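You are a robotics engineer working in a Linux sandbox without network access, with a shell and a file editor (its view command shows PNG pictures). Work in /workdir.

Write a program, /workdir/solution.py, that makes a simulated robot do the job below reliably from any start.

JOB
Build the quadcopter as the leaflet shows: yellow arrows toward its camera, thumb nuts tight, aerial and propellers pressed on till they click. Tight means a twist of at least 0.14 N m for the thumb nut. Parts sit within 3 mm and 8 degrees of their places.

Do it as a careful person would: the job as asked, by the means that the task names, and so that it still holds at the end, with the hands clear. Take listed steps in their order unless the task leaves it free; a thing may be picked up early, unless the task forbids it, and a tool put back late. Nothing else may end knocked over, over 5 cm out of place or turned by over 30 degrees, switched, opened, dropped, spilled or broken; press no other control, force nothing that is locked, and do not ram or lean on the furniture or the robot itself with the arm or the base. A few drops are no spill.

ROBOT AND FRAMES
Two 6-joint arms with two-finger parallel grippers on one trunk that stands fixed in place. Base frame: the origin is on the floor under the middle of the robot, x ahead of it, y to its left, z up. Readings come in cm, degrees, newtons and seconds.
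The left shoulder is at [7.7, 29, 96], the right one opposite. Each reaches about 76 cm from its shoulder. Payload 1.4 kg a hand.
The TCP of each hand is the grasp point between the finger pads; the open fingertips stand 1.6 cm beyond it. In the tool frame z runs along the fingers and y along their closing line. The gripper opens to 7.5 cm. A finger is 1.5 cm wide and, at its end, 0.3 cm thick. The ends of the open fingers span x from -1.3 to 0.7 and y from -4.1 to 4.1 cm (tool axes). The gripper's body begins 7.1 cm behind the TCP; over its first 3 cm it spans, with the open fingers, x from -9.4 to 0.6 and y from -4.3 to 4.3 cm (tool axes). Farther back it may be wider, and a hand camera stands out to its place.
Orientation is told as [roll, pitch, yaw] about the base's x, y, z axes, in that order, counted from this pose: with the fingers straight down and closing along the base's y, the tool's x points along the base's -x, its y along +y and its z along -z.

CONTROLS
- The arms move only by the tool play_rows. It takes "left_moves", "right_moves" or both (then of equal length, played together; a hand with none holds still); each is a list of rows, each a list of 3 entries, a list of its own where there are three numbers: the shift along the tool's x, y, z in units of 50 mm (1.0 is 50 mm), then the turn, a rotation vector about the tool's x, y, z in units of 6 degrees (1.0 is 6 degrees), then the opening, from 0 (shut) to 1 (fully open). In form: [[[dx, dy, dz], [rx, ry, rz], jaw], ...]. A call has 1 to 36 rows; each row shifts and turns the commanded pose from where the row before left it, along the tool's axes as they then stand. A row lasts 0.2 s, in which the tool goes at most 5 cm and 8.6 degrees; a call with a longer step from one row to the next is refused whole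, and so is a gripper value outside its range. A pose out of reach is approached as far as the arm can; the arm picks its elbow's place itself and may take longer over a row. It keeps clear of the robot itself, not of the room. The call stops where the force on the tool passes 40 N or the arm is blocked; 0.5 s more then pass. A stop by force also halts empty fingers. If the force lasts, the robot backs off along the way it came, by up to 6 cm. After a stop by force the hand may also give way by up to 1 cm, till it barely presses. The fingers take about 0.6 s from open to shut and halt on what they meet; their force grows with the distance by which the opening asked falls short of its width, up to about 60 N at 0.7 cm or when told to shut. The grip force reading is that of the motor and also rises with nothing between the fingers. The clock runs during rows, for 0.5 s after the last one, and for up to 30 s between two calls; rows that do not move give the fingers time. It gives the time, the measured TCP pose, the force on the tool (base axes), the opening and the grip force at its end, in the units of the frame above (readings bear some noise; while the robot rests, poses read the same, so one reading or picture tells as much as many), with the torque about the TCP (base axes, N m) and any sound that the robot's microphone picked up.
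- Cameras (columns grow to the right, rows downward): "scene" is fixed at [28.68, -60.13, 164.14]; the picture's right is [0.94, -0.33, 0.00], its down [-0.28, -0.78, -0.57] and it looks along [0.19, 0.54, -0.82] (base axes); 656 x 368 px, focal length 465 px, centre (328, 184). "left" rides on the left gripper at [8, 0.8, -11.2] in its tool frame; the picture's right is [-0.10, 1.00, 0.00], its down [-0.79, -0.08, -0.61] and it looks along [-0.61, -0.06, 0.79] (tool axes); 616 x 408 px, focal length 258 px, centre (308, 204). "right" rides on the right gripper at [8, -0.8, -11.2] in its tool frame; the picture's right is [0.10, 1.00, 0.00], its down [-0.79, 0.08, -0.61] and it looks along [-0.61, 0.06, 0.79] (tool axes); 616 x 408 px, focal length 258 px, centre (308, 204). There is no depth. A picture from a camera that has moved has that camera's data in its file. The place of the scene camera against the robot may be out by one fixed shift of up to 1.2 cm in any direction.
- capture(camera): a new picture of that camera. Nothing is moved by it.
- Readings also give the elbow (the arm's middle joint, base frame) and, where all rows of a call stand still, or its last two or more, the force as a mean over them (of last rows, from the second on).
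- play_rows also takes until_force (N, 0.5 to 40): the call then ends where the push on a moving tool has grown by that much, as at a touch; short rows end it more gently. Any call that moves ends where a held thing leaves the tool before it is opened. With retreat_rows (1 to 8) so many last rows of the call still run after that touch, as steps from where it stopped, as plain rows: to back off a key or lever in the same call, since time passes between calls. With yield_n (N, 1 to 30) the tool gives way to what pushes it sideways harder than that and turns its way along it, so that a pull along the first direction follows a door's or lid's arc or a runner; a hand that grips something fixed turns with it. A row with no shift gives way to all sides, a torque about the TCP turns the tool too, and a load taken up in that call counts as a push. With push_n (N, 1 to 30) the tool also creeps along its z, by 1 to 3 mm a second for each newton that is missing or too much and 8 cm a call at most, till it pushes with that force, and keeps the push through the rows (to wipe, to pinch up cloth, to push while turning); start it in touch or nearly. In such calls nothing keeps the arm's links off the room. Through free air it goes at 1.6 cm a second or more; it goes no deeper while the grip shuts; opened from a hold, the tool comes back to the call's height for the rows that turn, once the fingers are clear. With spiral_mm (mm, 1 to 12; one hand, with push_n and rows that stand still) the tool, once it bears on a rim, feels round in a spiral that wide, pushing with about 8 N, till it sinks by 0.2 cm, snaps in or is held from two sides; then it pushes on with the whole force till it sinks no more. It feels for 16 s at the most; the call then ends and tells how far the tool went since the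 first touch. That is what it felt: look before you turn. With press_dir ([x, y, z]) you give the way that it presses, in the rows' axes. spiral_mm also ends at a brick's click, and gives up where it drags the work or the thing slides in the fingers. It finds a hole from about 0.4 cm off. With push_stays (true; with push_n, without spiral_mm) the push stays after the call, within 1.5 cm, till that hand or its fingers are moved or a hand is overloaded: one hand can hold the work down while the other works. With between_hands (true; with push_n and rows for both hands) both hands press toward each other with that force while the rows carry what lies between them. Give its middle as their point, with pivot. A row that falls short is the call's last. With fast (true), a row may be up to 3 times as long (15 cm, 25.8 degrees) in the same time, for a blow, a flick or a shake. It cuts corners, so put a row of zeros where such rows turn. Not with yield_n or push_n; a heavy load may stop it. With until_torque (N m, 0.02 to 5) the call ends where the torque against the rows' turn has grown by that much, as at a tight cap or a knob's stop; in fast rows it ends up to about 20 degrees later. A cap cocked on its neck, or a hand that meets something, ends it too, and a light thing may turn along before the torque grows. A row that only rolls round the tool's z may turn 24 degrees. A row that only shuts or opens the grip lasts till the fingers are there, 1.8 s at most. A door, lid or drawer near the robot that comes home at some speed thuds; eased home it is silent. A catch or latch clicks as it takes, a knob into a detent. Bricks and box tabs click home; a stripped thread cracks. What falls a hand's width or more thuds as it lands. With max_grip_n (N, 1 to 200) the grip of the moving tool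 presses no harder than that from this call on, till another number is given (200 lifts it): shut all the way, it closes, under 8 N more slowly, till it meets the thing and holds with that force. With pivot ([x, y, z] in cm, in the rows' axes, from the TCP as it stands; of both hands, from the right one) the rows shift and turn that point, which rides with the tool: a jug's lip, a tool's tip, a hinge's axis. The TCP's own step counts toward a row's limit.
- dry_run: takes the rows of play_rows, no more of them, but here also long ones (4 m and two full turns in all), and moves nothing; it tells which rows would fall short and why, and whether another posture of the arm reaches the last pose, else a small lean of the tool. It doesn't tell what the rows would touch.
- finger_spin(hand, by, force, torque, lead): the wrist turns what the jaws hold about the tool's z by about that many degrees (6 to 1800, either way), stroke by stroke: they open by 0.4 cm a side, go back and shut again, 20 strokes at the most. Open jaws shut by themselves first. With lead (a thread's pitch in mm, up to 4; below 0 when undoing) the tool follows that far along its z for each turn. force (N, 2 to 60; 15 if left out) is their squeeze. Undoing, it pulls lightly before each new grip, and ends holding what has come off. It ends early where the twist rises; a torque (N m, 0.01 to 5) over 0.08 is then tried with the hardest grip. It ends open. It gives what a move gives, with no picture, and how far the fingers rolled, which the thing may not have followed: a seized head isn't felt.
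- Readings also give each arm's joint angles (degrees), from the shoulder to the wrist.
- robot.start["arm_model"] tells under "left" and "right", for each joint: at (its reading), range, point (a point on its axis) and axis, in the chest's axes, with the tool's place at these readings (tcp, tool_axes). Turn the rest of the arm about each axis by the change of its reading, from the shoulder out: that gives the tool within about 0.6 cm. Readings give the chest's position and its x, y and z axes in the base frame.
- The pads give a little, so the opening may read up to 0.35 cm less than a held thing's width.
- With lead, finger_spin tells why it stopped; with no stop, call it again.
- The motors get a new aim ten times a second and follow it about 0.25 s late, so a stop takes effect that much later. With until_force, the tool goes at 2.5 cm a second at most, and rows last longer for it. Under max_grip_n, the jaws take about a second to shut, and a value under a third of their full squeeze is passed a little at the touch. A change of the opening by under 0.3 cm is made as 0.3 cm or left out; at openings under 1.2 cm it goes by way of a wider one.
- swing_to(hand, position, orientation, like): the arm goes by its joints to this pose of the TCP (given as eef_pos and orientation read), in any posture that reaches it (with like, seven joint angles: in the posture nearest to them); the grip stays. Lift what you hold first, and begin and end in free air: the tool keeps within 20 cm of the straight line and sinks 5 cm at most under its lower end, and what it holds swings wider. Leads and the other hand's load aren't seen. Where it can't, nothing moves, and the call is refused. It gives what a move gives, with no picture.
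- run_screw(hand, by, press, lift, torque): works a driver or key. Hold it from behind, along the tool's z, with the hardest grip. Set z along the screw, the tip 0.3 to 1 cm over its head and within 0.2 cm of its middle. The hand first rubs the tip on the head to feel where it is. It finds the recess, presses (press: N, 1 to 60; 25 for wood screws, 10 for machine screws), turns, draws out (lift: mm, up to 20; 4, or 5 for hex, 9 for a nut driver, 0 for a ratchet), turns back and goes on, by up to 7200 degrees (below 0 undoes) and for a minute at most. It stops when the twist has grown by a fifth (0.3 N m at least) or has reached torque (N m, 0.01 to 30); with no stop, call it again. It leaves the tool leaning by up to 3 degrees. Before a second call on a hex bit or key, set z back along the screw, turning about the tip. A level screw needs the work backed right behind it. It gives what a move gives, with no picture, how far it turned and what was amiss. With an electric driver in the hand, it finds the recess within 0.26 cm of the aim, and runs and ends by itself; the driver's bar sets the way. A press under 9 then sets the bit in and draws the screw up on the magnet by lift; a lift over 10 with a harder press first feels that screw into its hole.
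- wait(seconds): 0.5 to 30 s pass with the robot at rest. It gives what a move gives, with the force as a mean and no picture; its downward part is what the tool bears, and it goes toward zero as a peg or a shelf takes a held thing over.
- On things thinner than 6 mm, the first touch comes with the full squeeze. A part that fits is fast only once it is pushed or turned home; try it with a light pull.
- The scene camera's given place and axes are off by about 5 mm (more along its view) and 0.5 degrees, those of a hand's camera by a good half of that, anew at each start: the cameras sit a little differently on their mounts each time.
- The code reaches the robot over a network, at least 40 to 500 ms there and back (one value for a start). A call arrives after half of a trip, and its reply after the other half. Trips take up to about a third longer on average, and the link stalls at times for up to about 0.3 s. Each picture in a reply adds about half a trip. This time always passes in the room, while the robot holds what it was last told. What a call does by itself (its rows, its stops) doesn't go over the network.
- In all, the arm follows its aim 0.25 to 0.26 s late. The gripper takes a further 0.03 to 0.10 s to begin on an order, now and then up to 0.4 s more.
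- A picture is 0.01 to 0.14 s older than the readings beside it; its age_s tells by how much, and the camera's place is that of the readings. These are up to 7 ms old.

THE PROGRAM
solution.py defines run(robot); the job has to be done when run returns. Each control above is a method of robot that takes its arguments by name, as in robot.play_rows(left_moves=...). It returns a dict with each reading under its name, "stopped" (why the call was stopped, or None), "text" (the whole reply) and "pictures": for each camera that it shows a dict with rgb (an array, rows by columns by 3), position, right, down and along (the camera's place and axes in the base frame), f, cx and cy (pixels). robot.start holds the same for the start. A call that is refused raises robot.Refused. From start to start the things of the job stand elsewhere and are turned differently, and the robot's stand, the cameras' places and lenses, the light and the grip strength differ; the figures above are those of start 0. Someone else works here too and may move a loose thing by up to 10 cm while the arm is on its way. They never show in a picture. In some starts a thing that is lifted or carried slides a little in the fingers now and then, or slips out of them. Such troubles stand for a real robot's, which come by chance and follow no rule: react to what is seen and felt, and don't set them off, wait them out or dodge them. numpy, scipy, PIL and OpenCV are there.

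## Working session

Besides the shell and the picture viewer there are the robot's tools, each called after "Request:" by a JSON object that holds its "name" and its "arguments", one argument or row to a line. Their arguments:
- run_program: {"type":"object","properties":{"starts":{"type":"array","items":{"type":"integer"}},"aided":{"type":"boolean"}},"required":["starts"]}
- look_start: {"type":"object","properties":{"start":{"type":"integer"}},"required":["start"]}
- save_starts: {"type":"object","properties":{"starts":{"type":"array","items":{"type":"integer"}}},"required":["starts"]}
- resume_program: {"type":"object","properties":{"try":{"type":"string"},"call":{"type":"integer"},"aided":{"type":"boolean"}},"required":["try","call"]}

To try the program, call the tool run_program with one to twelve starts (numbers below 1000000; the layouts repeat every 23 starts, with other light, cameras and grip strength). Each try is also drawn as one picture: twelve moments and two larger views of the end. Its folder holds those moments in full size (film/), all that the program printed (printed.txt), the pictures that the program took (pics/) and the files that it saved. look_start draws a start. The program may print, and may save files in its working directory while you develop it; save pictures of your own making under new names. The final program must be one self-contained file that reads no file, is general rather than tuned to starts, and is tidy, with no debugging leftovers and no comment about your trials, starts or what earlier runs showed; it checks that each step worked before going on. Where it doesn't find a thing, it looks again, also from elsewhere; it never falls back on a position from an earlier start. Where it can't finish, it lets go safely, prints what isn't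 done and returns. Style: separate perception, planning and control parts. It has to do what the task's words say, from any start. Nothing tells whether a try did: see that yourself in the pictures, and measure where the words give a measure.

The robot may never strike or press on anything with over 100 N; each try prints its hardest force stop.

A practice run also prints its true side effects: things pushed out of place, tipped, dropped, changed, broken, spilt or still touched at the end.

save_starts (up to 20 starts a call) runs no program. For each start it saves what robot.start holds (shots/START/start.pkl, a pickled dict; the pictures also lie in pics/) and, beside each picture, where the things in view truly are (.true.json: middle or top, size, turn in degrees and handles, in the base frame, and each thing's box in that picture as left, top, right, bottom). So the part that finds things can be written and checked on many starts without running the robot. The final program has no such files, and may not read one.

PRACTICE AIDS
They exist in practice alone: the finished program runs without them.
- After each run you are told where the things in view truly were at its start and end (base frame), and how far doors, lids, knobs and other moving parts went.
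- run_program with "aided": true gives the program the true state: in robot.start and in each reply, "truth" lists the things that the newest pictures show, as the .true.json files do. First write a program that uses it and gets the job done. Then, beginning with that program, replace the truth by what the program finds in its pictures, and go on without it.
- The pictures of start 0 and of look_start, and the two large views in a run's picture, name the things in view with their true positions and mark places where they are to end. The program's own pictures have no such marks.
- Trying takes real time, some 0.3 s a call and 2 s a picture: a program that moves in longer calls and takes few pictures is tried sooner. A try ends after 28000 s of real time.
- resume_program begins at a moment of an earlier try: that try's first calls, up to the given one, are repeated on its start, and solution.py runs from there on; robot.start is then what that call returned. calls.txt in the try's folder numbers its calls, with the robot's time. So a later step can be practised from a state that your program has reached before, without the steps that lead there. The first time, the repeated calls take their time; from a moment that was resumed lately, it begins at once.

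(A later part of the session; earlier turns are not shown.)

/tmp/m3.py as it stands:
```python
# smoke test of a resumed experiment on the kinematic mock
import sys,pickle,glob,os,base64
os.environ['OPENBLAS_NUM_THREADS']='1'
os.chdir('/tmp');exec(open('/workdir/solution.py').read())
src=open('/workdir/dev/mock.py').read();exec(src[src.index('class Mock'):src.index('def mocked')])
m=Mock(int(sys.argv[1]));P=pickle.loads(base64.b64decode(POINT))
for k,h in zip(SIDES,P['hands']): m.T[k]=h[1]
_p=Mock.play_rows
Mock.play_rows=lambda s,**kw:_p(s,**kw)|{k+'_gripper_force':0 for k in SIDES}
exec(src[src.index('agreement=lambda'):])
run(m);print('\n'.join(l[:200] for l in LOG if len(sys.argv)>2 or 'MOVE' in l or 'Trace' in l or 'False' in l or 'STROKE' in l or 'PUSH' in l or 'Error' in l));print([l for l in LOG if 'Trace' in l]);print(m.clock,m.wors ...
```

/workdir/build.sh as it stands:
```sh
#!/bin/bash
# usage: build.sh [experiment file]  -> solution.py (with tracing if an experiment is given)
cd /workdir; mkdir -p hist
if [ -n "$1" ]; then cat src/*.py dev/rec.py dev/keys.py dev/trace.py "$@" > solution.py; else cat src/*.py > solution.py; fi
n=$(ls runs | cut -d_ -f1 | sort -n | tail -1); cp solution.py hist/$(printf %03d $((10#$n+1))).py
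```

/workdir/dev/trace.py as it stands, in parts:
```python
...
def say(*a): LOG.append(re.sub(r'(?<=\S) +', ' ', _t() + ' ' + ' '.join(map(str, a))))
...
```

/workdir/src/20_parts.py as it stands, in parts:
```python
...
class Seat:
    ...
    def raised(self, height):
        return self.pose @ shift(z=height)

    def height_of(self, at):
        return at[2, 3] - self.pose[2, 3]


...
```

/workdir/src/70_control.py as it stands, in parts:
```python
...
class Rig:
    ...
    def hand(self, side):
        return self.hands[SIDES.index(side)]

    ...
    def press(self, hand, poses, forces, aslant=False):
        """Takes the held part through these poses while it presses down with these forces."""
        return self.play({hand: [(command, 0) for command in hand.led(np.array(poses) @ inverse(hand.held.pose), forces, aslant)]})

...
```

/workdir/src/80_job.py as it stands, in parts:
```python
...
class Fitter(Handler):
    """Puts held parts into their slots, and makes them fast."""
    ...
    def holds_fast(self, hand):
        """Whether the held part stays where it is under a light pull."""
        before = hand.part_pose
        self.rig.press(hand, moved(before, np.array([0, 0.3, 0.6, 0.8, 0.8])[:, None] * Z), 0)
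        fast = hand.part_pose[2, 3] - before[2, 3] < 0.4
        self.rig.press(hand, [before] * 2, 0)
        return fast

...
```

```bash
cd /workdir; cat >> dev/x_nut.py <<'E'
_screw_on = Fitter.screw_on
def _x_screw_on(b, hand, seat):
    at = seat.raised(seat.height_of(hand.part_pose)); say("BEFORE TURN height", seat.height_of(at))
    b.rig.press(hand, [at] * 2, [1, 0]); b.holds_fast(hand)
    b.rig.press(hand, [at] * 4, [0, 1, 2, 3])
    if not _screw_on(b, hand, seat): b.rig.press(hand, [at] * 4, [0, 1, 2, 3])
    return True
Fitter.screw_on = _x_screw_on
E
./build.sh /tmp/pt.py dev/x_nut.py; sed -i 's/^run(m);/Fitter.holds_fast=lambda *a:True\nrun(m);/' /tmp/m3.py;  timeout 900 python3 /tmp/m3.py 1 v | cut -c1-170 | grep -v "glide\|press\|stroke\|measure" | tail -50
```

```text
 438.0 #304 NOT IN PLACE rear right thumb nut [ 0.2 -0. -38.9 -0.1 -0.2 -20. ]
 438.0 #304 TRUTH []
 438.0 #304 MOVE thumb nut left (41.2,-20.7,76.8) L56 b-23 -> (57.7,1.1,82.3) L55 b-90 rear right thumb nut cost 4.3
 446.2 #305 travel left True [-0.2 0.1 -0. 0. -0. -0. ] other (44.0,-40.0,96.0) L15 b-0
 446.2 #306 refit thumb nut 0.50 [0. 0. 0. 0. 0. 0.]
 447.7 #308 refit thumb nut 0.50 [0. 0. 0. 0. 0. 0.]
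 452.5 #312 taken True w 2.00/2.10 [ 0.8 0. 0.6 0. -0. 0. ]
 458.4 #313 travel left True [-0.3 0. -0. 0. 0. -0. ] other (40.7,-6.3,84.0) L36 b-58
 466.1 #322 BEFORE TURN height -2.163690365321301
 470.6 #325 engaged True
 470.6 #325 lowered True [ 0.5 0.6 -39.5 -0.1 -0.1 -19.9]
 474.1 #330 NOT IN PLACE rear right thumb nut [ 0.5 0.6 -39.5 -0.1 -0.1 -19.9]
 474.1 #330 TRUTH []
 474.1 #330 MOVE thumb nut left (43.7,-3.3,77.0) L46 b31 -> (57.4,0.9,82.5) L45 b-75 rear right thumb nut cost 4.4
 485.0 #332 travel left True [-0.2 0.1 -0. 0. 0. -0. ] other (44.0,-40.0,96.0) L15 b-0
 485.0 #333 refit thumb nut 0.50 [0. 0. 0. 0. 0. 0.]
 486.6 #335 refit thumb nut 0.50 [0. 0. 0. 0. 0. 0.]
 491.3 #339 taken True w 2.00/2.10 [0.5 0. 0.4 0. 0.1 0. ]
 497.9 #340 travel left True [-0.3 0. -0.1 0. 0. -0. ] other (49.6,-13.1,86.0) L32 b-31
 503.0 #347 BEFORE TURN height -1.459628501563273
 507.5 #350 engaged True
 507.5 #350 lowered True [ -0.2 0.4 -30.2 -0. 0. -20. ]
 511.0 #355 NOT IN PLACE rear right thumb nut [ -0.2 0.4 -30.2 -0. 0. -20. ]
 511.0 #355 TRUTH []
 511.0 #355 MOVE thumb nut right (45.0,-14.6,77.3) L5 b-91 -> (44.9,-20.0,77.2) L5 b41 spot cost 9.6
 516.8 #356 travel right True [-0. -0.1 -0. 0. 0. -0. ] other (44.0,40.0,96.0) L15 b-0
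 516.8 #357 refit thumb nut 0.50 [0. 0. 0. 0. 0. 0.]
 518.3 #359 refit thumb nut 0.50 [0. 0. 0. 0. 0. 0.]
 523.3 #363 taken True w 2.00/2.10 [ 0.4 0. 0.9 0. -0.1 0. ]
 529.0 #364 travel right True [-0.1 -0. -0. 0. 0. -0. ] other (44.0,40.0,96.0) L15 b-0
 535.6 #371 refit thumb nut 0.50 [0. 0. 0. 0. 0. 0.]
 535.6 #371 MOVE thumb nut left (44.1,-19.2,77.0) L45 b-34 -> (57.4,0.9,82.5) L45 b-75 rear right thumb nut cost 4.4
 541.1 #372 travel left True [-0.2 0.1 -0. 0. 0. -0. ] other (44.0,-40.0,96.0) L15 b-0
 541.1 #373 refit thumb nut 0.50 [0. 0. 0. 0. 0. 0.]
 542.7 #375 refit thumb nut 0.50 [0. 0. 0. 0. 0. 0.]
 547.4 #379 taken True w 2.00/2.10 [ 0.2 0. 0.5 0. -0. 0. ]
 551.6 #380 travel left True [-0.3 0. -0.1 0. 0. -0. ] other (44.7,-9.4,86.5) L41 b-34
 556.7 #387 BEFORE TURN height -1.4582083301891942
 561.2 #390 engaged True
 561.2 #390 lowered True [ -0.4 0.2 -30.2 -0. 0. -20. ]
 564.7 #395 NOT IN PLACE rear right thumb nut [ -0.4 0.2 -30.2 -0. 0. -20. ]
 564.7 #395 TRUTH []
Traceback (most recent call last):
  File "<string>", line 2691, in body
  File "<string>", line 2690, in <lambda>
  File "<string>", line 2678, in harder
  File "<string>", line 2581, in call
  File 
['Traceback (most recent call last):\n  File "<string>", line 2691, in body\n  File "<string>", line 2690, in <lambda>\n  File "<string>", line 2678, in harder\n  File "<
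572.7500000000006 [('left', 433, -2.1), ('left', 433, -3.8), ('left', 433, -5.8), ('left', 433, -5.8), ('left', 433, -5.8), ('left', 434, -5.8), ('left', 435, -5.8), ('le
```

```bash
cd /workdir; sed -i 's/^Fitter.holds_fast=lambda \*a:True/Fitter.holds_fast=lambda *a:True;Slot.holds=lambda *a:True/' /tmp/m3.py;  timeout 900 python3 /tmp/m3.py 1 v | cut -c1-170 | grep -v "glide\|press\|stroke\|measure\|refit" | tail -50
```

```text
 892.2 #0 MOVE green propeller right (53.3,-18.6,77.3) L27 b-81 -> (37.5,-13.7,77.8) L-45 b143 spot cost 17.4
   4.1 #1 travel right True [-0. -0.1 -0. 0. 0. -0. ] other (44.0,40.0,96.0) L15 b-0
  10.6 #8 taken True w 1.47/1.57 [ 1.4 -0. 0.7 0. 0.1 0. ]
  21.3 #10 travel right True [ 0. -0. -0. 0. 0. -0.] other (44.0,40.0,96.0) L15 b-0
  27.8 #17 MOVE green propeller left (37.1,-13.4,77.6) L45 b-37 -> (63.0,7.1,82.3) L45 b-44 rear right green propeller cost 7.4
  35.0 #18 travel left True [-0.2 0.1 -0. 0. 0. -0. ] other (44.0,-40.0,96.0) L15 b-0
  41.2 #25 taken True w 1.47/1.57 [ 0.1 0. 0.6 -0. -0.1 0. ]
  45.4 #26 travel left True [-0.3 -0. -0.1 0. 0. -0. ] other (55.7,-7.1,86.7) L45 b27
  50.5 #33 engaged True
  65.2 #38 TURN 0.0 [ 1.8 -1.4 8.7 -0.5 -0.7 15.1]
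  70.0 #44 FITTED rear right green propeller [ 1.1 -1. -11.7 -0.1 -0.4 5.1]
  70.0 #44 TRUTH []
  70.0 #44 MOVE aerial left (67.9,33.6,77.8) L33 b-12 -> (55.9,-2.6,89.0) L-40 b90 aerial cost 9.7
  73.8 #45 travel left True [-0.3 -0.1 -0.1 0. 0. -0. ] other (44.0,-40.0,96.0) L15 b-0
  80.1 #52 taken True w 3.70/3.80 [-0.3 0. 0.6 0. -0.1 0. ]
  86.3 #53 travel left True [-0.3 0. -0.1 0. 0. -0. ] other (51.4,-13.5,82.3) L14 b-47
  93.8 #62 engaged True
 110.0 #71 FITTED aerial [ 0.1 1.5 -10. 0.2 0. 0. ]
 110.0 #71 TRUTH []
 110.0 #71 MOVE thumb nut left (38.7,-2.2,76.9) L54 b-34 -> (57.4,1.1,82.3) L55 b-75 rear right thumb nut cost 3.7
 116.8 #72 travel left True [-0.1 0.1 -0. 0. -0. -0. ] other (44.0,-40.0,96.0) L15 b-0
 126.6 #82 taken True w 2.00/2.10 [-3.7 0. -0.3 0. -0.4 0. ]
 126.6 #82 ADAPTED [-3.7 0. -0.3 0. -0.4 0. ] spot (43.6,-7.8,76.7) L55 b10
 126.6 #82 SET ASIDE
 130.4 #83 travel left True [-0.1 0. -0. 0. 0. -0. ] other (44.0,-40.0,96.0) L15 b-0
 136.9 #90 MOVE thumb nut left (42.4,1.8,77.0) L45 b25 -> (57.4,0.9,82.5) L45 b-75 rear right thumb nut cost 3.8
 138.9 #91 travel left True [-0.1 0. -0. 0. 0. -0. ] other (44.0,-40.0,96.0) L15 b-0
 145.2 #98 taken True w 2.00/2.10 [ 0.2 0. 0.1 0. -0.1 0. ]
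 151.1 #99 travel left True [-0.3 0. -0.1 0. 0. -0. ] other (50.8,-13.4,84.8) L22 b-31
 156.2 #106 BEFORE TURN height -1.4561512135900472
 160.7 #109 engaged True
 160.7 #109 lowered True [ -0.3 0.2 -30.1 -0. 0. -20. ]
 164.2 #114 FITTED rear right thumb nut [ -0.3 0.2 -30.1 -0. 0. -20. ]
 164.2 #114 TRUTH []
 168.8 #115 travel left True [-0.3 0. -0.1 0. 0. -0. ] other (52.5,-15.0,82.0) L23 b-23
1986.3 #1317 TIGHT rear right thumb nut False [ -0.3 0.2 -30.1 -0. -0. -140. ]
1992.5 #1322 TRUTH 26 []
2000.6 #1328 TRUTH 26 []
2008.8 #1334 TRUTH 34 []
2016.9 #1340 TRUTH 34 []
2025.1 #1346 TRUTH 42 []
2033.2 #1352 TRUTH 42 []
2041.4 #1358 TRUTH 50 []
2049.5 #1364 TRUTH 50 []
2057.7 #1370 TRUTH 200 []
2065.8 #1376 TRUTH 200 []
2074.0 #1382 TRUTH 200 []
[]
2075.9000000000083 [('left', 159, -2.1), ('left', 159, -2.1), ('left', 159, -2.1), ('left', 161, -2.1), ('left', 162, -2.1), ('left', 163, -2.1), ('left', 163, -2.1), ('l
```

Request:
{"name": "resume_program", "arguments": {
  "try": "012_start1",
  "call": 521,
  "aided": true
}}

```text
start 1: the program ran to its end; ended at 1592 s after 369 calls; force stops 0; side effects: none; picture: runs/014_start1/film.png
truly, at the start (base frame, cm): motor arm middle [52.6, 21.0, 77.0], turned -3.0 degrees; motor arm middle [61.4, 10.3, 77.0], turned -147.0 degrees; motor arm middle [41.7, 35.0, 77.7], turned -97.0 degrees; motor arm middle [55.0, 32.3, 77.7], turned -90.0 degrees; power board middle [68.8, -10.4, 75.8], turned 34.0 degrees; spacer middle [47.4, 5.7, 76.1], turned -92.0 degrees; spacer middle [39.6, 23.7, 76.1], turned 89.0 degrees; spacer middle [46.1, -8.8, 76.1], turned 40.0 degrees; spacer middle [42.1, 8.9, 76.1], turned -160.0 degrees; controller deck middle [74.7, -37.7, 76.4], turned 48.0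 degrees; thumb nut middle [40.6, -2.8, 75.6], turned -81.0 degrees; thumb nut middle [45.8, -14.7, 75.6], turned -83.0 degrees; thumb nut middle [45.4, -2.6, 75.6], turned 160.0 degrees; thumb nut middle [43.2, -21.1, 75.6], turned 19.0 degrees; satellite aerial middle [71.7, 33.2, 76.2], turned 9.0 degrees; propeller middle [39.5, -39.0, 76.6], turned -90.0 degrees
truly, at the end (base frame, cm): motor arm middle [49.9, -8.5, 77.7], turned -135.0 degrees; motor arm middle [49.9, 2.7, 77.7], turned 136.0 degrees; motor arm middle [61.2, 2.7, 77.7], turned 45.0 degrees; motor arm middle [61.3, -8.4, 77.7], turned -44.0 degrees; power board middle [55.6, -2.9, 78.6], turned -90.0 degrees; spacer middle [52.6, 0.1, 79.1], turned 70.0 degrees; spacer middle [58.6, 0.1, 79.1], turned 69.0 degrees; spacer middle [52.5, -5.9, 79.1], turned 134.0 degrees; spacer middle [58.6, -5.9, 79.1], turned -106.0 degrees; controller deck middle [63.0, 10.0, 78.3], turned 86.0 degrees; thumb nut middle [40.6, -2.8, 75.6], turned -81.0 degrees; thumb nut middle [58.5, 0.1, 81.5], turned 129.0 degrees; thumb nut middle [43.2, -21.1, 75.6], turned 19.0 degrees; satellite aerial middle [67.0, 9.7, 77.9], turned -62.0 degrees; propeller middle [39.5, -39.0, 76.6], turned -90.0 degrees; propeller middle [40.1, 8.6, 75.8], turned 120.0 degrees
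```

```bash
cd /workdir && ls && ls runs/014_start1 | head -30 && wc -l runs/014_start1/trace.txt && wc -l src/*.py && cat dev/x_nut.py
```

```text
build.sh
dev
hist
pics
runs
shots
solution.py
src
start0
calls.txt
film
film.png
log.pkl
pics
points.pkl
printed.txt
snaps.pkl
solution.py
trace.txt
352 runs/014_start1/trace.txt
   223 src/10_geometry.py
   248 src/20_parts.py
   171 src/30_kinematics.py
   195 src/40_views.py
   171 src/45_fit.py
   278 src/50_find.py
   110 src/55_scene.py
   593 src/60_plan.py
   173 src/70_control.py
   380 src/80_job.py
  2542 total
def until(b, slots):
    for _ in range(5):
        if slots[0].part: return
        b.carry_out(b.planner.next_move([slots]))
_tighten = Fitter.tighten
def _watch(s, r, st, h, t, n): s.rig.robot.capture(camera=h.side) if s.spy else None
_wrap(Fitter, "stroke", _watch)
def harder(b, slot):
    nut = slot.part; side, tools = b.planner.stroke(nut, slot.goal); hand = b.rig.hand(side)
    back = moved(tools[::-1], 1.4 * np.minimum(np.arange(1, len(tools) + 1) / 3, 1)[:, None] * Z)
    b.spy = True
    for g in (26, 26, 34, 34, 42, 42, 50, 50, 200, 200, 200):
        b.NUT_GRIP = g; b.stroke(hand, tools, nut); say("TRUTH", g, [(t["yaw"], t["foot_top_z"]) for t in truth(b, "nut") if norm(t["centre"] - nut.middle) < 3])
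        b.rig.trace(hand, back, 2.62, free=True)
    b.NUT_GRIP = 26; b.spy = False
def _turn_test(b, hand, seat):
    if seat.slot.kind in PROPELLERS:
        at = hand.part_pose
        b.rig.press(hand, at @ turn(Z, rad([4, 8, 12, 15, 15, 15])), 0); say("TURN", hand.twist_about(at[:3, 3]), _e(at, hand.part_pose))
        b.rig.press(hand, at @ turn(Z, rad([10, 5, 5])), 0)
_wrap(Fitter, "leave", lambda s, r, st, h, l: say("TRUTH", truth(s, l.slot.kind.name.split()[-1])), _turn_test)
def run(robot):
    def body(b):
        b.spy = False
        for f in (lambda: until(b, b.steps[6][2:3]), lambda: until(b, b.steps[5]), lambda: until(b, b.steps[4][2:3]), lambda: harder(b, b.steps[4][2])):
            try: f()
            except Exception:
                LOG.append(traceback.format_exc())
                if any(h.held for h in b.rig.hands): break
    resumed(robot, body)
_screw_on = Fitter.screw_on
def _x_screw_on(b, hand, seat):
    at = seat.raised(seat.height_of(hand.part_pose)); say("BEFORE TURN height", seat.height_of(at))
    b.rig.press(hand, [at] * 2, [1, 0]); b.holds_fast(hand)
    b.rig.press(hand, [at] * 4, [0, 1, 2, 3])
    if not _screw_on(b, hand, seat): b.rig.press(hand, [at] * 4, [0, 1, 2, 3])
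    return True
Fitter.screw_on = _x_screw_on
```

```bash
cd /workdir && cat src/80_job.py
```

```text
# ========================================================================= control: handling parts

class Handler:
    """Moves the hands about, looks with them, and takes parts up and puts them down."""
    HOVER = 3.0

    def __init__(self, robot):
        self.rig = Rig(robot)
        self.scene = self.planner = None

    def relief(self):
        return self.planner.fixed_relief(self.scene.loose) if self.planner else Relief([])

    def travel(self, hand, goal, opening, other_goal=None):
        """Takes a hand to a pose through free air, and the other one to its goal or out of the way; tells if it is there."""
        other = self.rig.other(hand)
        for _ in range(2):
            routes = self._routes(hand, goal, other_goal)
            if routes is None:
                return False
            moves = {hand: (routes[0], opening)} | ({other: (routes[1], FULL_OPENING)} if np.ptp(routes[1], axis=0).any() else {})
            if not self.rig.follow(moves):
                break
        return norm(hand.tool[:3, 3] - goal[:3, 3]) < 2.5

    def _routes(self, hand, goal, other_goal):
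        """Routes of equal length for both hands, by way of poses at the sides if they would come too near."""
        other, relief = self.rig.other(hand), self.relief()

        def route(own, start, end):
            load = apply(own.held.pose, own.held.shape.cloud) if own.held else np.zeros((0, 3))
            return start[None] if start is end else route_between(own.chain, start, end, relief, load)

        if other_goal is None:
            roomy = arm_gaps(hand.chain, route(hand, hand.tool, goal), other.chain, other.tool[None]).min() > 3 * ARMS_APART
            other_goal = other.tool if roomy else home_pose(other.chain)
        for by_way_of in ([], [(hand.tool, aside_pose(other.chain))], [(aside_pose(hand.chain), aside_pose(other.chain))]):
            stops = [(hand.tool, other.tool), *by_way_of, (goal, other_goal)]
            legs = [staggered([hand.chain, other.chain], [route(hand, a[0], b[0]), route(other, a[1], b[1])])
                    for a, b in zip(stops, stops[1:])]
            if all(legs):
                return [np.concatenate(own) for own in zip(*legs)]
        return None

    def go_home(self):
        left, right = self.rig.hands
        self.travel(left, home_pose(left.chain), FULL_OPENING, home_pose(right.chain))

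    def look(self, *hands):
        views = self.rig.look(*hands)
        if self.scene:
            self.scene.balance(views)
        return views

    def look_from(self, stations):
        """Pictures from both hands at each of these pairs of poses."""
        views, (left, right) = [], self.rig.hands
        for left_goal, right_goal in stations:
            self.travel(left, left_goal, FULL_OPENING, right_goal)
            views += self.look(left, right)
        return views

    def survey(self, scatter):
        return self.look_from(survey_stations(self.relief(), scatter))

    def look_round(self, place, count):
        return self.look_from(round_of(self.scene.chains, place, count, self.relief()))

    def search(self, place=None):
        """Looks for missing parts: round the place where one was lost, then over the whole mat, then on the drone."""
        scene = self.scene
        if place is not None:
            place = np.r_[place[:2], MAT_TOP + 1]
            scene.search_near(self.look_round(place, 3), place)
        if place is None or any(map(scene.missing, LOOSE_KINDS)):
            scene.search(self.survey(1))
        if any(map(scene.missing, LOOSE_KINDS)):
            scene.search_near(self.look_round(scene.built[0].middle, 4), scene.built[0].middle)

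    def lose(self, part):
        self.scene.loose.remove(part)
        self.search(part.middle)

    def take(self, hand, move):
        """Grips the move's part and lifts it; tells whether the hand then holds it."""
        part, rig, scene = move.taking.part, self.rig, self.scene
        grasp = inverse(part.pose) @ move.taking.pose @ move.grip
        if not self._come_over(hand, part, grasp, move.taking.opening):
            return False
        rig.settle(hand, moved(part.pose @ grasp, 1.4 * Z), 0.25 * (move.taking.opening - move.width), 0.5, 2)
        rig.glide(hand, moved(part.pose @ grasp, 0.1 * Z), 0.5)
        rig.settle(hand, part.pose @ grasp, 0.12, 0.13, 3)
        miss = offset(hand.tool, part.pose @ grasp) * [1, 0, 1, 0, 1, 0]
        if norm(miss[:3]) < 0.6:
            rig.shut(hand)
        if hand.opening or abs(hand.stance.width - move.width + 0.1) > 0.35:
            part.failures += 1
            rig.open(hand, move.taking.opening)
            rig.glide(hand, moved(hand.tool, self.HOVER * Z))
            if part.failures % 2 == 0 or scene.refit(part, self.look(hand), 0.35) < scene.DOUBTFUL:
                self.lose(part)
            return False
        scene.loose.remove(part)
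        hand.held = Body(part.shape, nudge(miss) @ inverse(move.grip), hand.side, part.kind)
        hand.grip, hand.held_width = move.grip, hand.stance.width
        scene.carried.append(hand.held)
        rig.glide(hand, moved(hand.tool, self.HOVER * Z), 1.2)
        self.check_hold(hand)
        return True

    def _come_over(self, hand, part, grasp, opening):
        """Brings the open hand over a part; tells whether its camera finds the part as it was planned for."""
        expected, views = part.pose, []
        if not self.travel(hand, moved(part.pose @ grasp, self.HOVER * Z), opening):
            part.failures += 1
            return False
        views += self.look(hand)
        if self.scene.refit(part, views, 0.35) < self.scene.DOUBTFUL:
            self.lose(part)
            return False
        if not part.kind.alike(part.pose, expected, 0.7, 8):
            part.failures += 1
            return False
        self.rig.glide(hand, moved(part.pose @ grasp, 1.6 * Z))
        views += self.look(hand)
        self.scene.refit(part, views, 0.15)
        return True

    def check_hold(self, hand):
        """Measures with the hand's own camera how its part lies in the fingers."""
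        views, scene = self.look(hand), self.scene
        Fit(views, scene.bodies, Unknowns({hand.held: hand.hold_belief(0.2)}, [], [])).run(10, 6, 3)
        if agreement(hand.held, views, scene.bodies) < scene.CONVINCING:
            scene.find_in_hand(hand.held, views)

    def adapted(self, hand, leaving, grip):
        """The way of leaving the held part that was planned for this grip, or another one if it has slid far."""
        slide = offset(np.eye(4), hand.held.pose @ grip)
        if norm(slide[:3]) < 0.35 and norm(slide[3:]) < rad(7):
            return leaving
        return self.planner.adapted(hand.chain, hand.held, hand.held_width, leaving)

    def release(self, hand):
        """Forgets the hold on a part; returns the part as it was last held."""
        part = Body(hand.held.shape, hand.part_pose, kind=hand.held.kind)
        self.scene.carried.remove(hand.held)
        hand.held = None
        return part

    def let_go(self, hand, play):
        """Opens the fingers and lifts the hand off the part, which it returns."""
        part = self.release(hand)
        self.rig.trace(hand, [hand.tool])
        self.rig.open(hand, hand.held_width + 0.1 + 2 * play)
        self.rig.glide(hand, moved(hand.tool, self.HOVER * Z))
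        return part

    def put_down(self, hand, leaving):
        self.travel(hand, moved(leaving.pose @ inverse(hand.held.pose), self.HOVER * Z), 0)
        grip = inverse(hand.held.pose)
        self.check_hold(hand)
        planned, leaving = leaving, self.adapted(hand, leaving, grip) or leaving
        tool = leaving.pose @ inverse(hand.held.pose)
        if leaving is not planned:
            self.travel(hand, moved(tool, self.HOVER * Z), 0)
        self.rig.glide(hand, moved(tool, 0.5 * Z))
        self.rig.settle(hand, moved(tool, 0.05 * Z), 0.25, 0.12, 2)
        part = self.let_go(hand, Grips.PLAY)
        part.pose = leaving.rest
        self.scene.loose.append(part)
        if self.scene.refit(part, self.look(hand), 0.4) < self.scene.DOUBTFUL:
            self.lose(part)

    def set_aside(self, hand):
        leaving = self.planner.any_spot(hand.chain, hand.held.kind, inverse(hand.held.pose), hand.held_width, hand.part_pose)
        self.put_down(hand, leaving)


# =========================================================================== control: fitting parts

class Fitter(Handler):
    """Puts held parts into their slots, and makes them fast."""
    NUT_GRIP, NUT_TWIST, NUT_LIFT = 26, 0.17, 1.4

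    def fit(self, hand, leaving):
        """Fits the held part in its slot, or else sets it aside."""
        slot, grip = leaving.slot, hand.grip
        for attempt in range(3):
            leaving, grip = self.adapted(hand, leaving, grip), inverse(hand.held.pose)
            if leaving is None or leaving.slot is None:
                break
            seat = Seat(slot, inverse(slot.goal) @ leaving.pose)
            if not self.bring(hand, seat, 3 + 3 * attempt) or self.adapted(hand, leaving, grip) is not leaving and attempt < 2:
                continue
            if self.engage(hand, seat) and (self.click_home if slot.kind.push else self.lower)(hand, seat):
                self.leave(hand, seat)
                return
            self.rig.trace(hand, [hand.tool])
            self.rig.glide(hand, moved(seat.pose, (slot.entry + 1.5) * Z) @ inverse(hand.held.pose), free=False)
        self.set_aside(hand)

    def watched(self, hand, tools, opening, point, margin):
        """Takes a hand to the first of these poses, and the other one to where its camera looks on."""
        other = self.rig.other(hand)
        watch = watch_pose(other.chain, other.tool, point, hand.chain, tools, hand.stance.width, self.relief(), self.scene.built, margin)
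        return self.travel(hand, tools[0], opening, watch)

    def align(self, hand, seat, spread):
        """Measures with both cameras how the held part lies in the hand and stands to the part that is to bear it."""
        views, scene, host = self.look(*self.rig.hands), self.scene, seat.slot.host.part
        hosts = {} if host.kind is BASE else {host: host.belief(0.03, 0.5)}
        score = scene.measure({hand.held: hand.hold_belief(spread)} | hosts, views, round(3 + 30 * spread), 5, 3)[0]
        if score < scene.CONVINCING:
            scene.find_in_hand(hand.held, views)
            score = scene.measure({hand.held: hand.hold_belief(spread)} | hosts, views, 5, 3)[0]
        return score > scene.DOUBTFUL / 2

    def bring(self, hand, seat, margin):
        """Takes the held part to just over its slot; tells whether both cameras then show it there."""
        entry = seat.slot.entry
        tools = moved(seat.pose @ inverse(hand.held.pose), np.array([entry + 2.2, 0, entry + 5])[:, None] * Z)
        if not self.watched(hand, tools, 0, apply(seat.pose, entry * Z), margin):
            return False
        self.rig.glide(hand, moved(tools[1], (entry + 1.2) * Z))
        return self.align(hand, seat, 0.25)

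    def engage(self, hand, seat):
        """Sets the held part on its post or into its socket; tells whether it has gone in."""
        rig, entry = self.rig, seat.slot.entry
        for attempt in range(3):
            rig.glide(hand, seat.raised(entry + 0.4) @ inverse(hand.held.pose))
            self.align(hand, seat, 0.1)
            for aside in [0] + [0.15 * np.exp(1j * (attempt + 2.1 * k)) for k in range(3 * bool(attempt))]:
                mouth = moved(seat.raised(entry), [aside.real, aside.imag, 0])
                rig.settle(hand, moved(mouth, 0.25 * Z) @ inverse(hand.held.pose), 0.07, 0.15, 2)
                rig.press(hand, moved(mouth, np.array([0.1, 0, 0, 0, 0])[:, None] * Z), [0, 0, 1, 2, 3])
                if self.screw_on(hand, seat) if seat.slot.kind is NUT else seat.height_of(hand.part_pose) < entry - min(0.35, entry / 3):
                    return True
                rig.press(hand, moved(mouth, np.array([0, 0.2, 0.3])[:, None] * Z), 0)
        return False

    def holds_fast(self, hand):
        """Whether the held part stays where it is under a light pull."""
        before = hand.part_pose
        self.rig.press(hand, moved(before, np.array([0, 0.3, 0.6, 0.8, 0.8])[:, None] * Z), 0)
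        fast = hand.part_pose[2, 3] - before[2, 3] < 0.4
        self.rig.press(hand, [before] * 2, 0)
        return fast

    def screw_on(self, hand, seat):
        """Gives the held nut its first turn on the post; tells whether the thread has taken it."""
        at = seat.raised(seat.height_of(hand.part_pose))
        self.rig.press(hand, at @ turn(Z, -rad([5, 10, 15, 20, 20, 20])), [3, 3, 3, 3, 1, 0])
        return self.holds_fast(hand)

    def lower(self, hand, seat):
        """Slides the held part down to its seat, and wriggles it where it hangs; tells whether it has come there."""
        if seat.slot.kind is NUT:
            return True
        for force in (2, 3, 4, 5):
            height = seat.height_of(hand.part_pose)
            heights = np.r_[np.arange(height, 0.8, -0.5), np.arange(min(height, 0.8), 0, -0.25), 0, 0]
            self.rig.press(hand, seat.raised(heights), np.r_[np.full(len(heights) - 1, force - 2), force])
            self.align(hand, seat, 0.15)
            height = seat.height_of(hand.part_pose)
            if height < 0.2:
                return True
            phases = np.linspace(0, 4 * np.pi, 21)
            wriggle = turn(Z, rad(5) * np.sin(phases / 2)) @ turn(X, rad(2) * np.sin(phases)) @ turn(Y, rad(2) * np.sin(1.5 * phases))
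            self.rig.press(hand, seat.raised(height) @ wriggle, np.minimum(np.arange(len(phases)) - 2, force))
        return False

    def click_home(self, hand, seat):
        """Presses the held part on, harder each time, till it clicks; tells whether it is then fast."""
        kind, at = seat.slot.kind, seat.raised(seat.height_of(hand.part_pose))
        for force in kind.push * np.array([1, 1.15, 1.3, 1.4]):
            self.rig.heard = ""
            self.rig.press(hand, [at] * 12, force * np.array([0.3, 0.55, 0.75, 0.9, 1, 1, 1, 0.75, 0.5, 0.25, 0, 0]), kind in PROPELLERS)
            if "snap" in self.rig.heard or "click" in self.rig.heard:
                break
        return self.holds_fast(hand)

    def leave(self, hand, seat):
        """Lets the part go; it counts as fitted if the cameras then show it in its place."""
        slot, scene = seat.slot, self.scene
        part = self.let_go(hand, Grips.LEAST_PLAY)
        scene.built.append(part)
        views = self.look(*self.rig.hands)
        if scene.measure({part: part.belief(0.2, 3)}, views, 10, 5, 3)[0] < scene.CONVINCING:
            scene.best_fit(part, [part.pose, *seat.raised(np.linspace(0, slot.entry, 6))], views, 0.2, 4)
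        slot.part = part
        self.confirm([slot], views)

    def confirm(self, slots, views):
        """Takes the parts of these slots for loose ones again if the views don't show them in their places."""
        for slot in slots:
            part = slot.part
            shown = agreement(part, views, self.scene.bodies) > self.scene.DOUBTFUL / 2
            if not (shown and slot.holds(part.pose)):
                slot.part = None
                self.scene.built.remove(part)
                self.scene.loose.append(part)
                if not shown:
                    self.lose(part)

    def tighten(self, slot):
        """Turns a nut down its post stroke by stroke; tells whether it has come to its seat and resists the twist."""
        nut, seat = slot.part, Seat(slot, np.eye(4))
        side, tools = self.planner.stroke(nut, seat.pose)
        hand, opening, twists = self.rig.hand(side), 2 * nut.shape.high[0] + 2 * Grips.LEAST_PLAY, []
        advance = THREAD_PITCH * (len(tools) - 1) * STROKE_STEP / (2 * np.pi)
        back = moved(tools[::-1], self.NUT_LIFT * np.minimum(np.arange(1, len(tools) + 1) / 3, 1)[:, None] * Z)
        swept = np.concatenate([moved(tools[:1], (slot.entry + self.HOVER) * Z), tools[::2]])
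        if not self.watched(hand, swept, opening, nut.middle, 4):
            return False
        for _ in range(math.ceil(1.6 * slot.entry / advance / 8)):
            self.rig.glide(hand, moved(back[-1], slot.entry * Z))
            self.scene.measure({nut: nut.belief((0.02, 0.02, 0.15), 0.5)}, self.look(*self.rig.hands), 6, 3)
            for _ in range(8):
                height = max(seat.height_of(nut.pose), 0)
                twists.append(self.stroke(hand, moved(tools, height * Z), nut))
                nut.pose = moved(nut.pose, -min(advance, height) * Z)
                self.rig.trace(hand, moved(back, height * Z), opening, free=True)
                if height < 0.15 and len(twists) > 1 and min(twists[-2:]) > self.NUT_TWIST + np.percentile(twists, 30):
                    return True
        return False

    def stroke(self, hand, tools, nut):
        """Sets the open fingers round a nut and turns it; tells the twist that it bears at the end."""
        self.rig.glide(hand, tools[0], 0.6)
        self.rig.settle(hand, tools[0], 0.2, 0.2, 2)
        self.rig.trace(hand, [*tools[1:], tools[-1], tools[-1]], 0, max_grip_n=self.NUT_GRIP)
        return hand.twist_about(nut.middle)


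# ================================================================================= control: the job

class Builder(Fitter):
    """Goes through the leaflet step by step, and looks each step over before the next."""
    MOST_MOVES, MOST_SEARCHES = 90, 3

    def __init__(self, robot):
        super().__init__(robot)
        self.steps = []

    def begin(self):
        """Surveys the table; tells whether the base plate is found."""
        for scatter in (0, 1, 1):
            self.scene = Scene(self.survey(scatter), {hand.side: hand.chain for hand in self.rig.hands})
            if self.scene.built:
                self.planner, self.steps = Planner(self.scene), leaflet_steps(self.scene.built[0])
                if any(map(self.scene.missing, LOOSE_KINDS)):
                    self.search()
                return True
        return False

    def open_steps(self):
        return [slots for slots in ([slot for slot in step if not slot.part] for step in self.steps) if slots]

    def carry_out(self, move):
        hand, slot = self.rig.hand(move.side), move.leaving.slot
        try:
            if self.take(hand, move):
                if slot:
                    self.fit(hand, move.leaving)
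                else:
                    self.put_down(hand, self.adapted(hand, move.leaving, move.grip) or move.leaving)
        except Dropped:
            place = self.release(hand).middle
            self.search(place)
        if slot and slot.part and slot.kind is NUT:
            self.tighten(slot)

    def advance(self):
        move = self.planner.next_move(self.open_steps())
        if move:
            self.carry_out(move)
        return bool(move)
```

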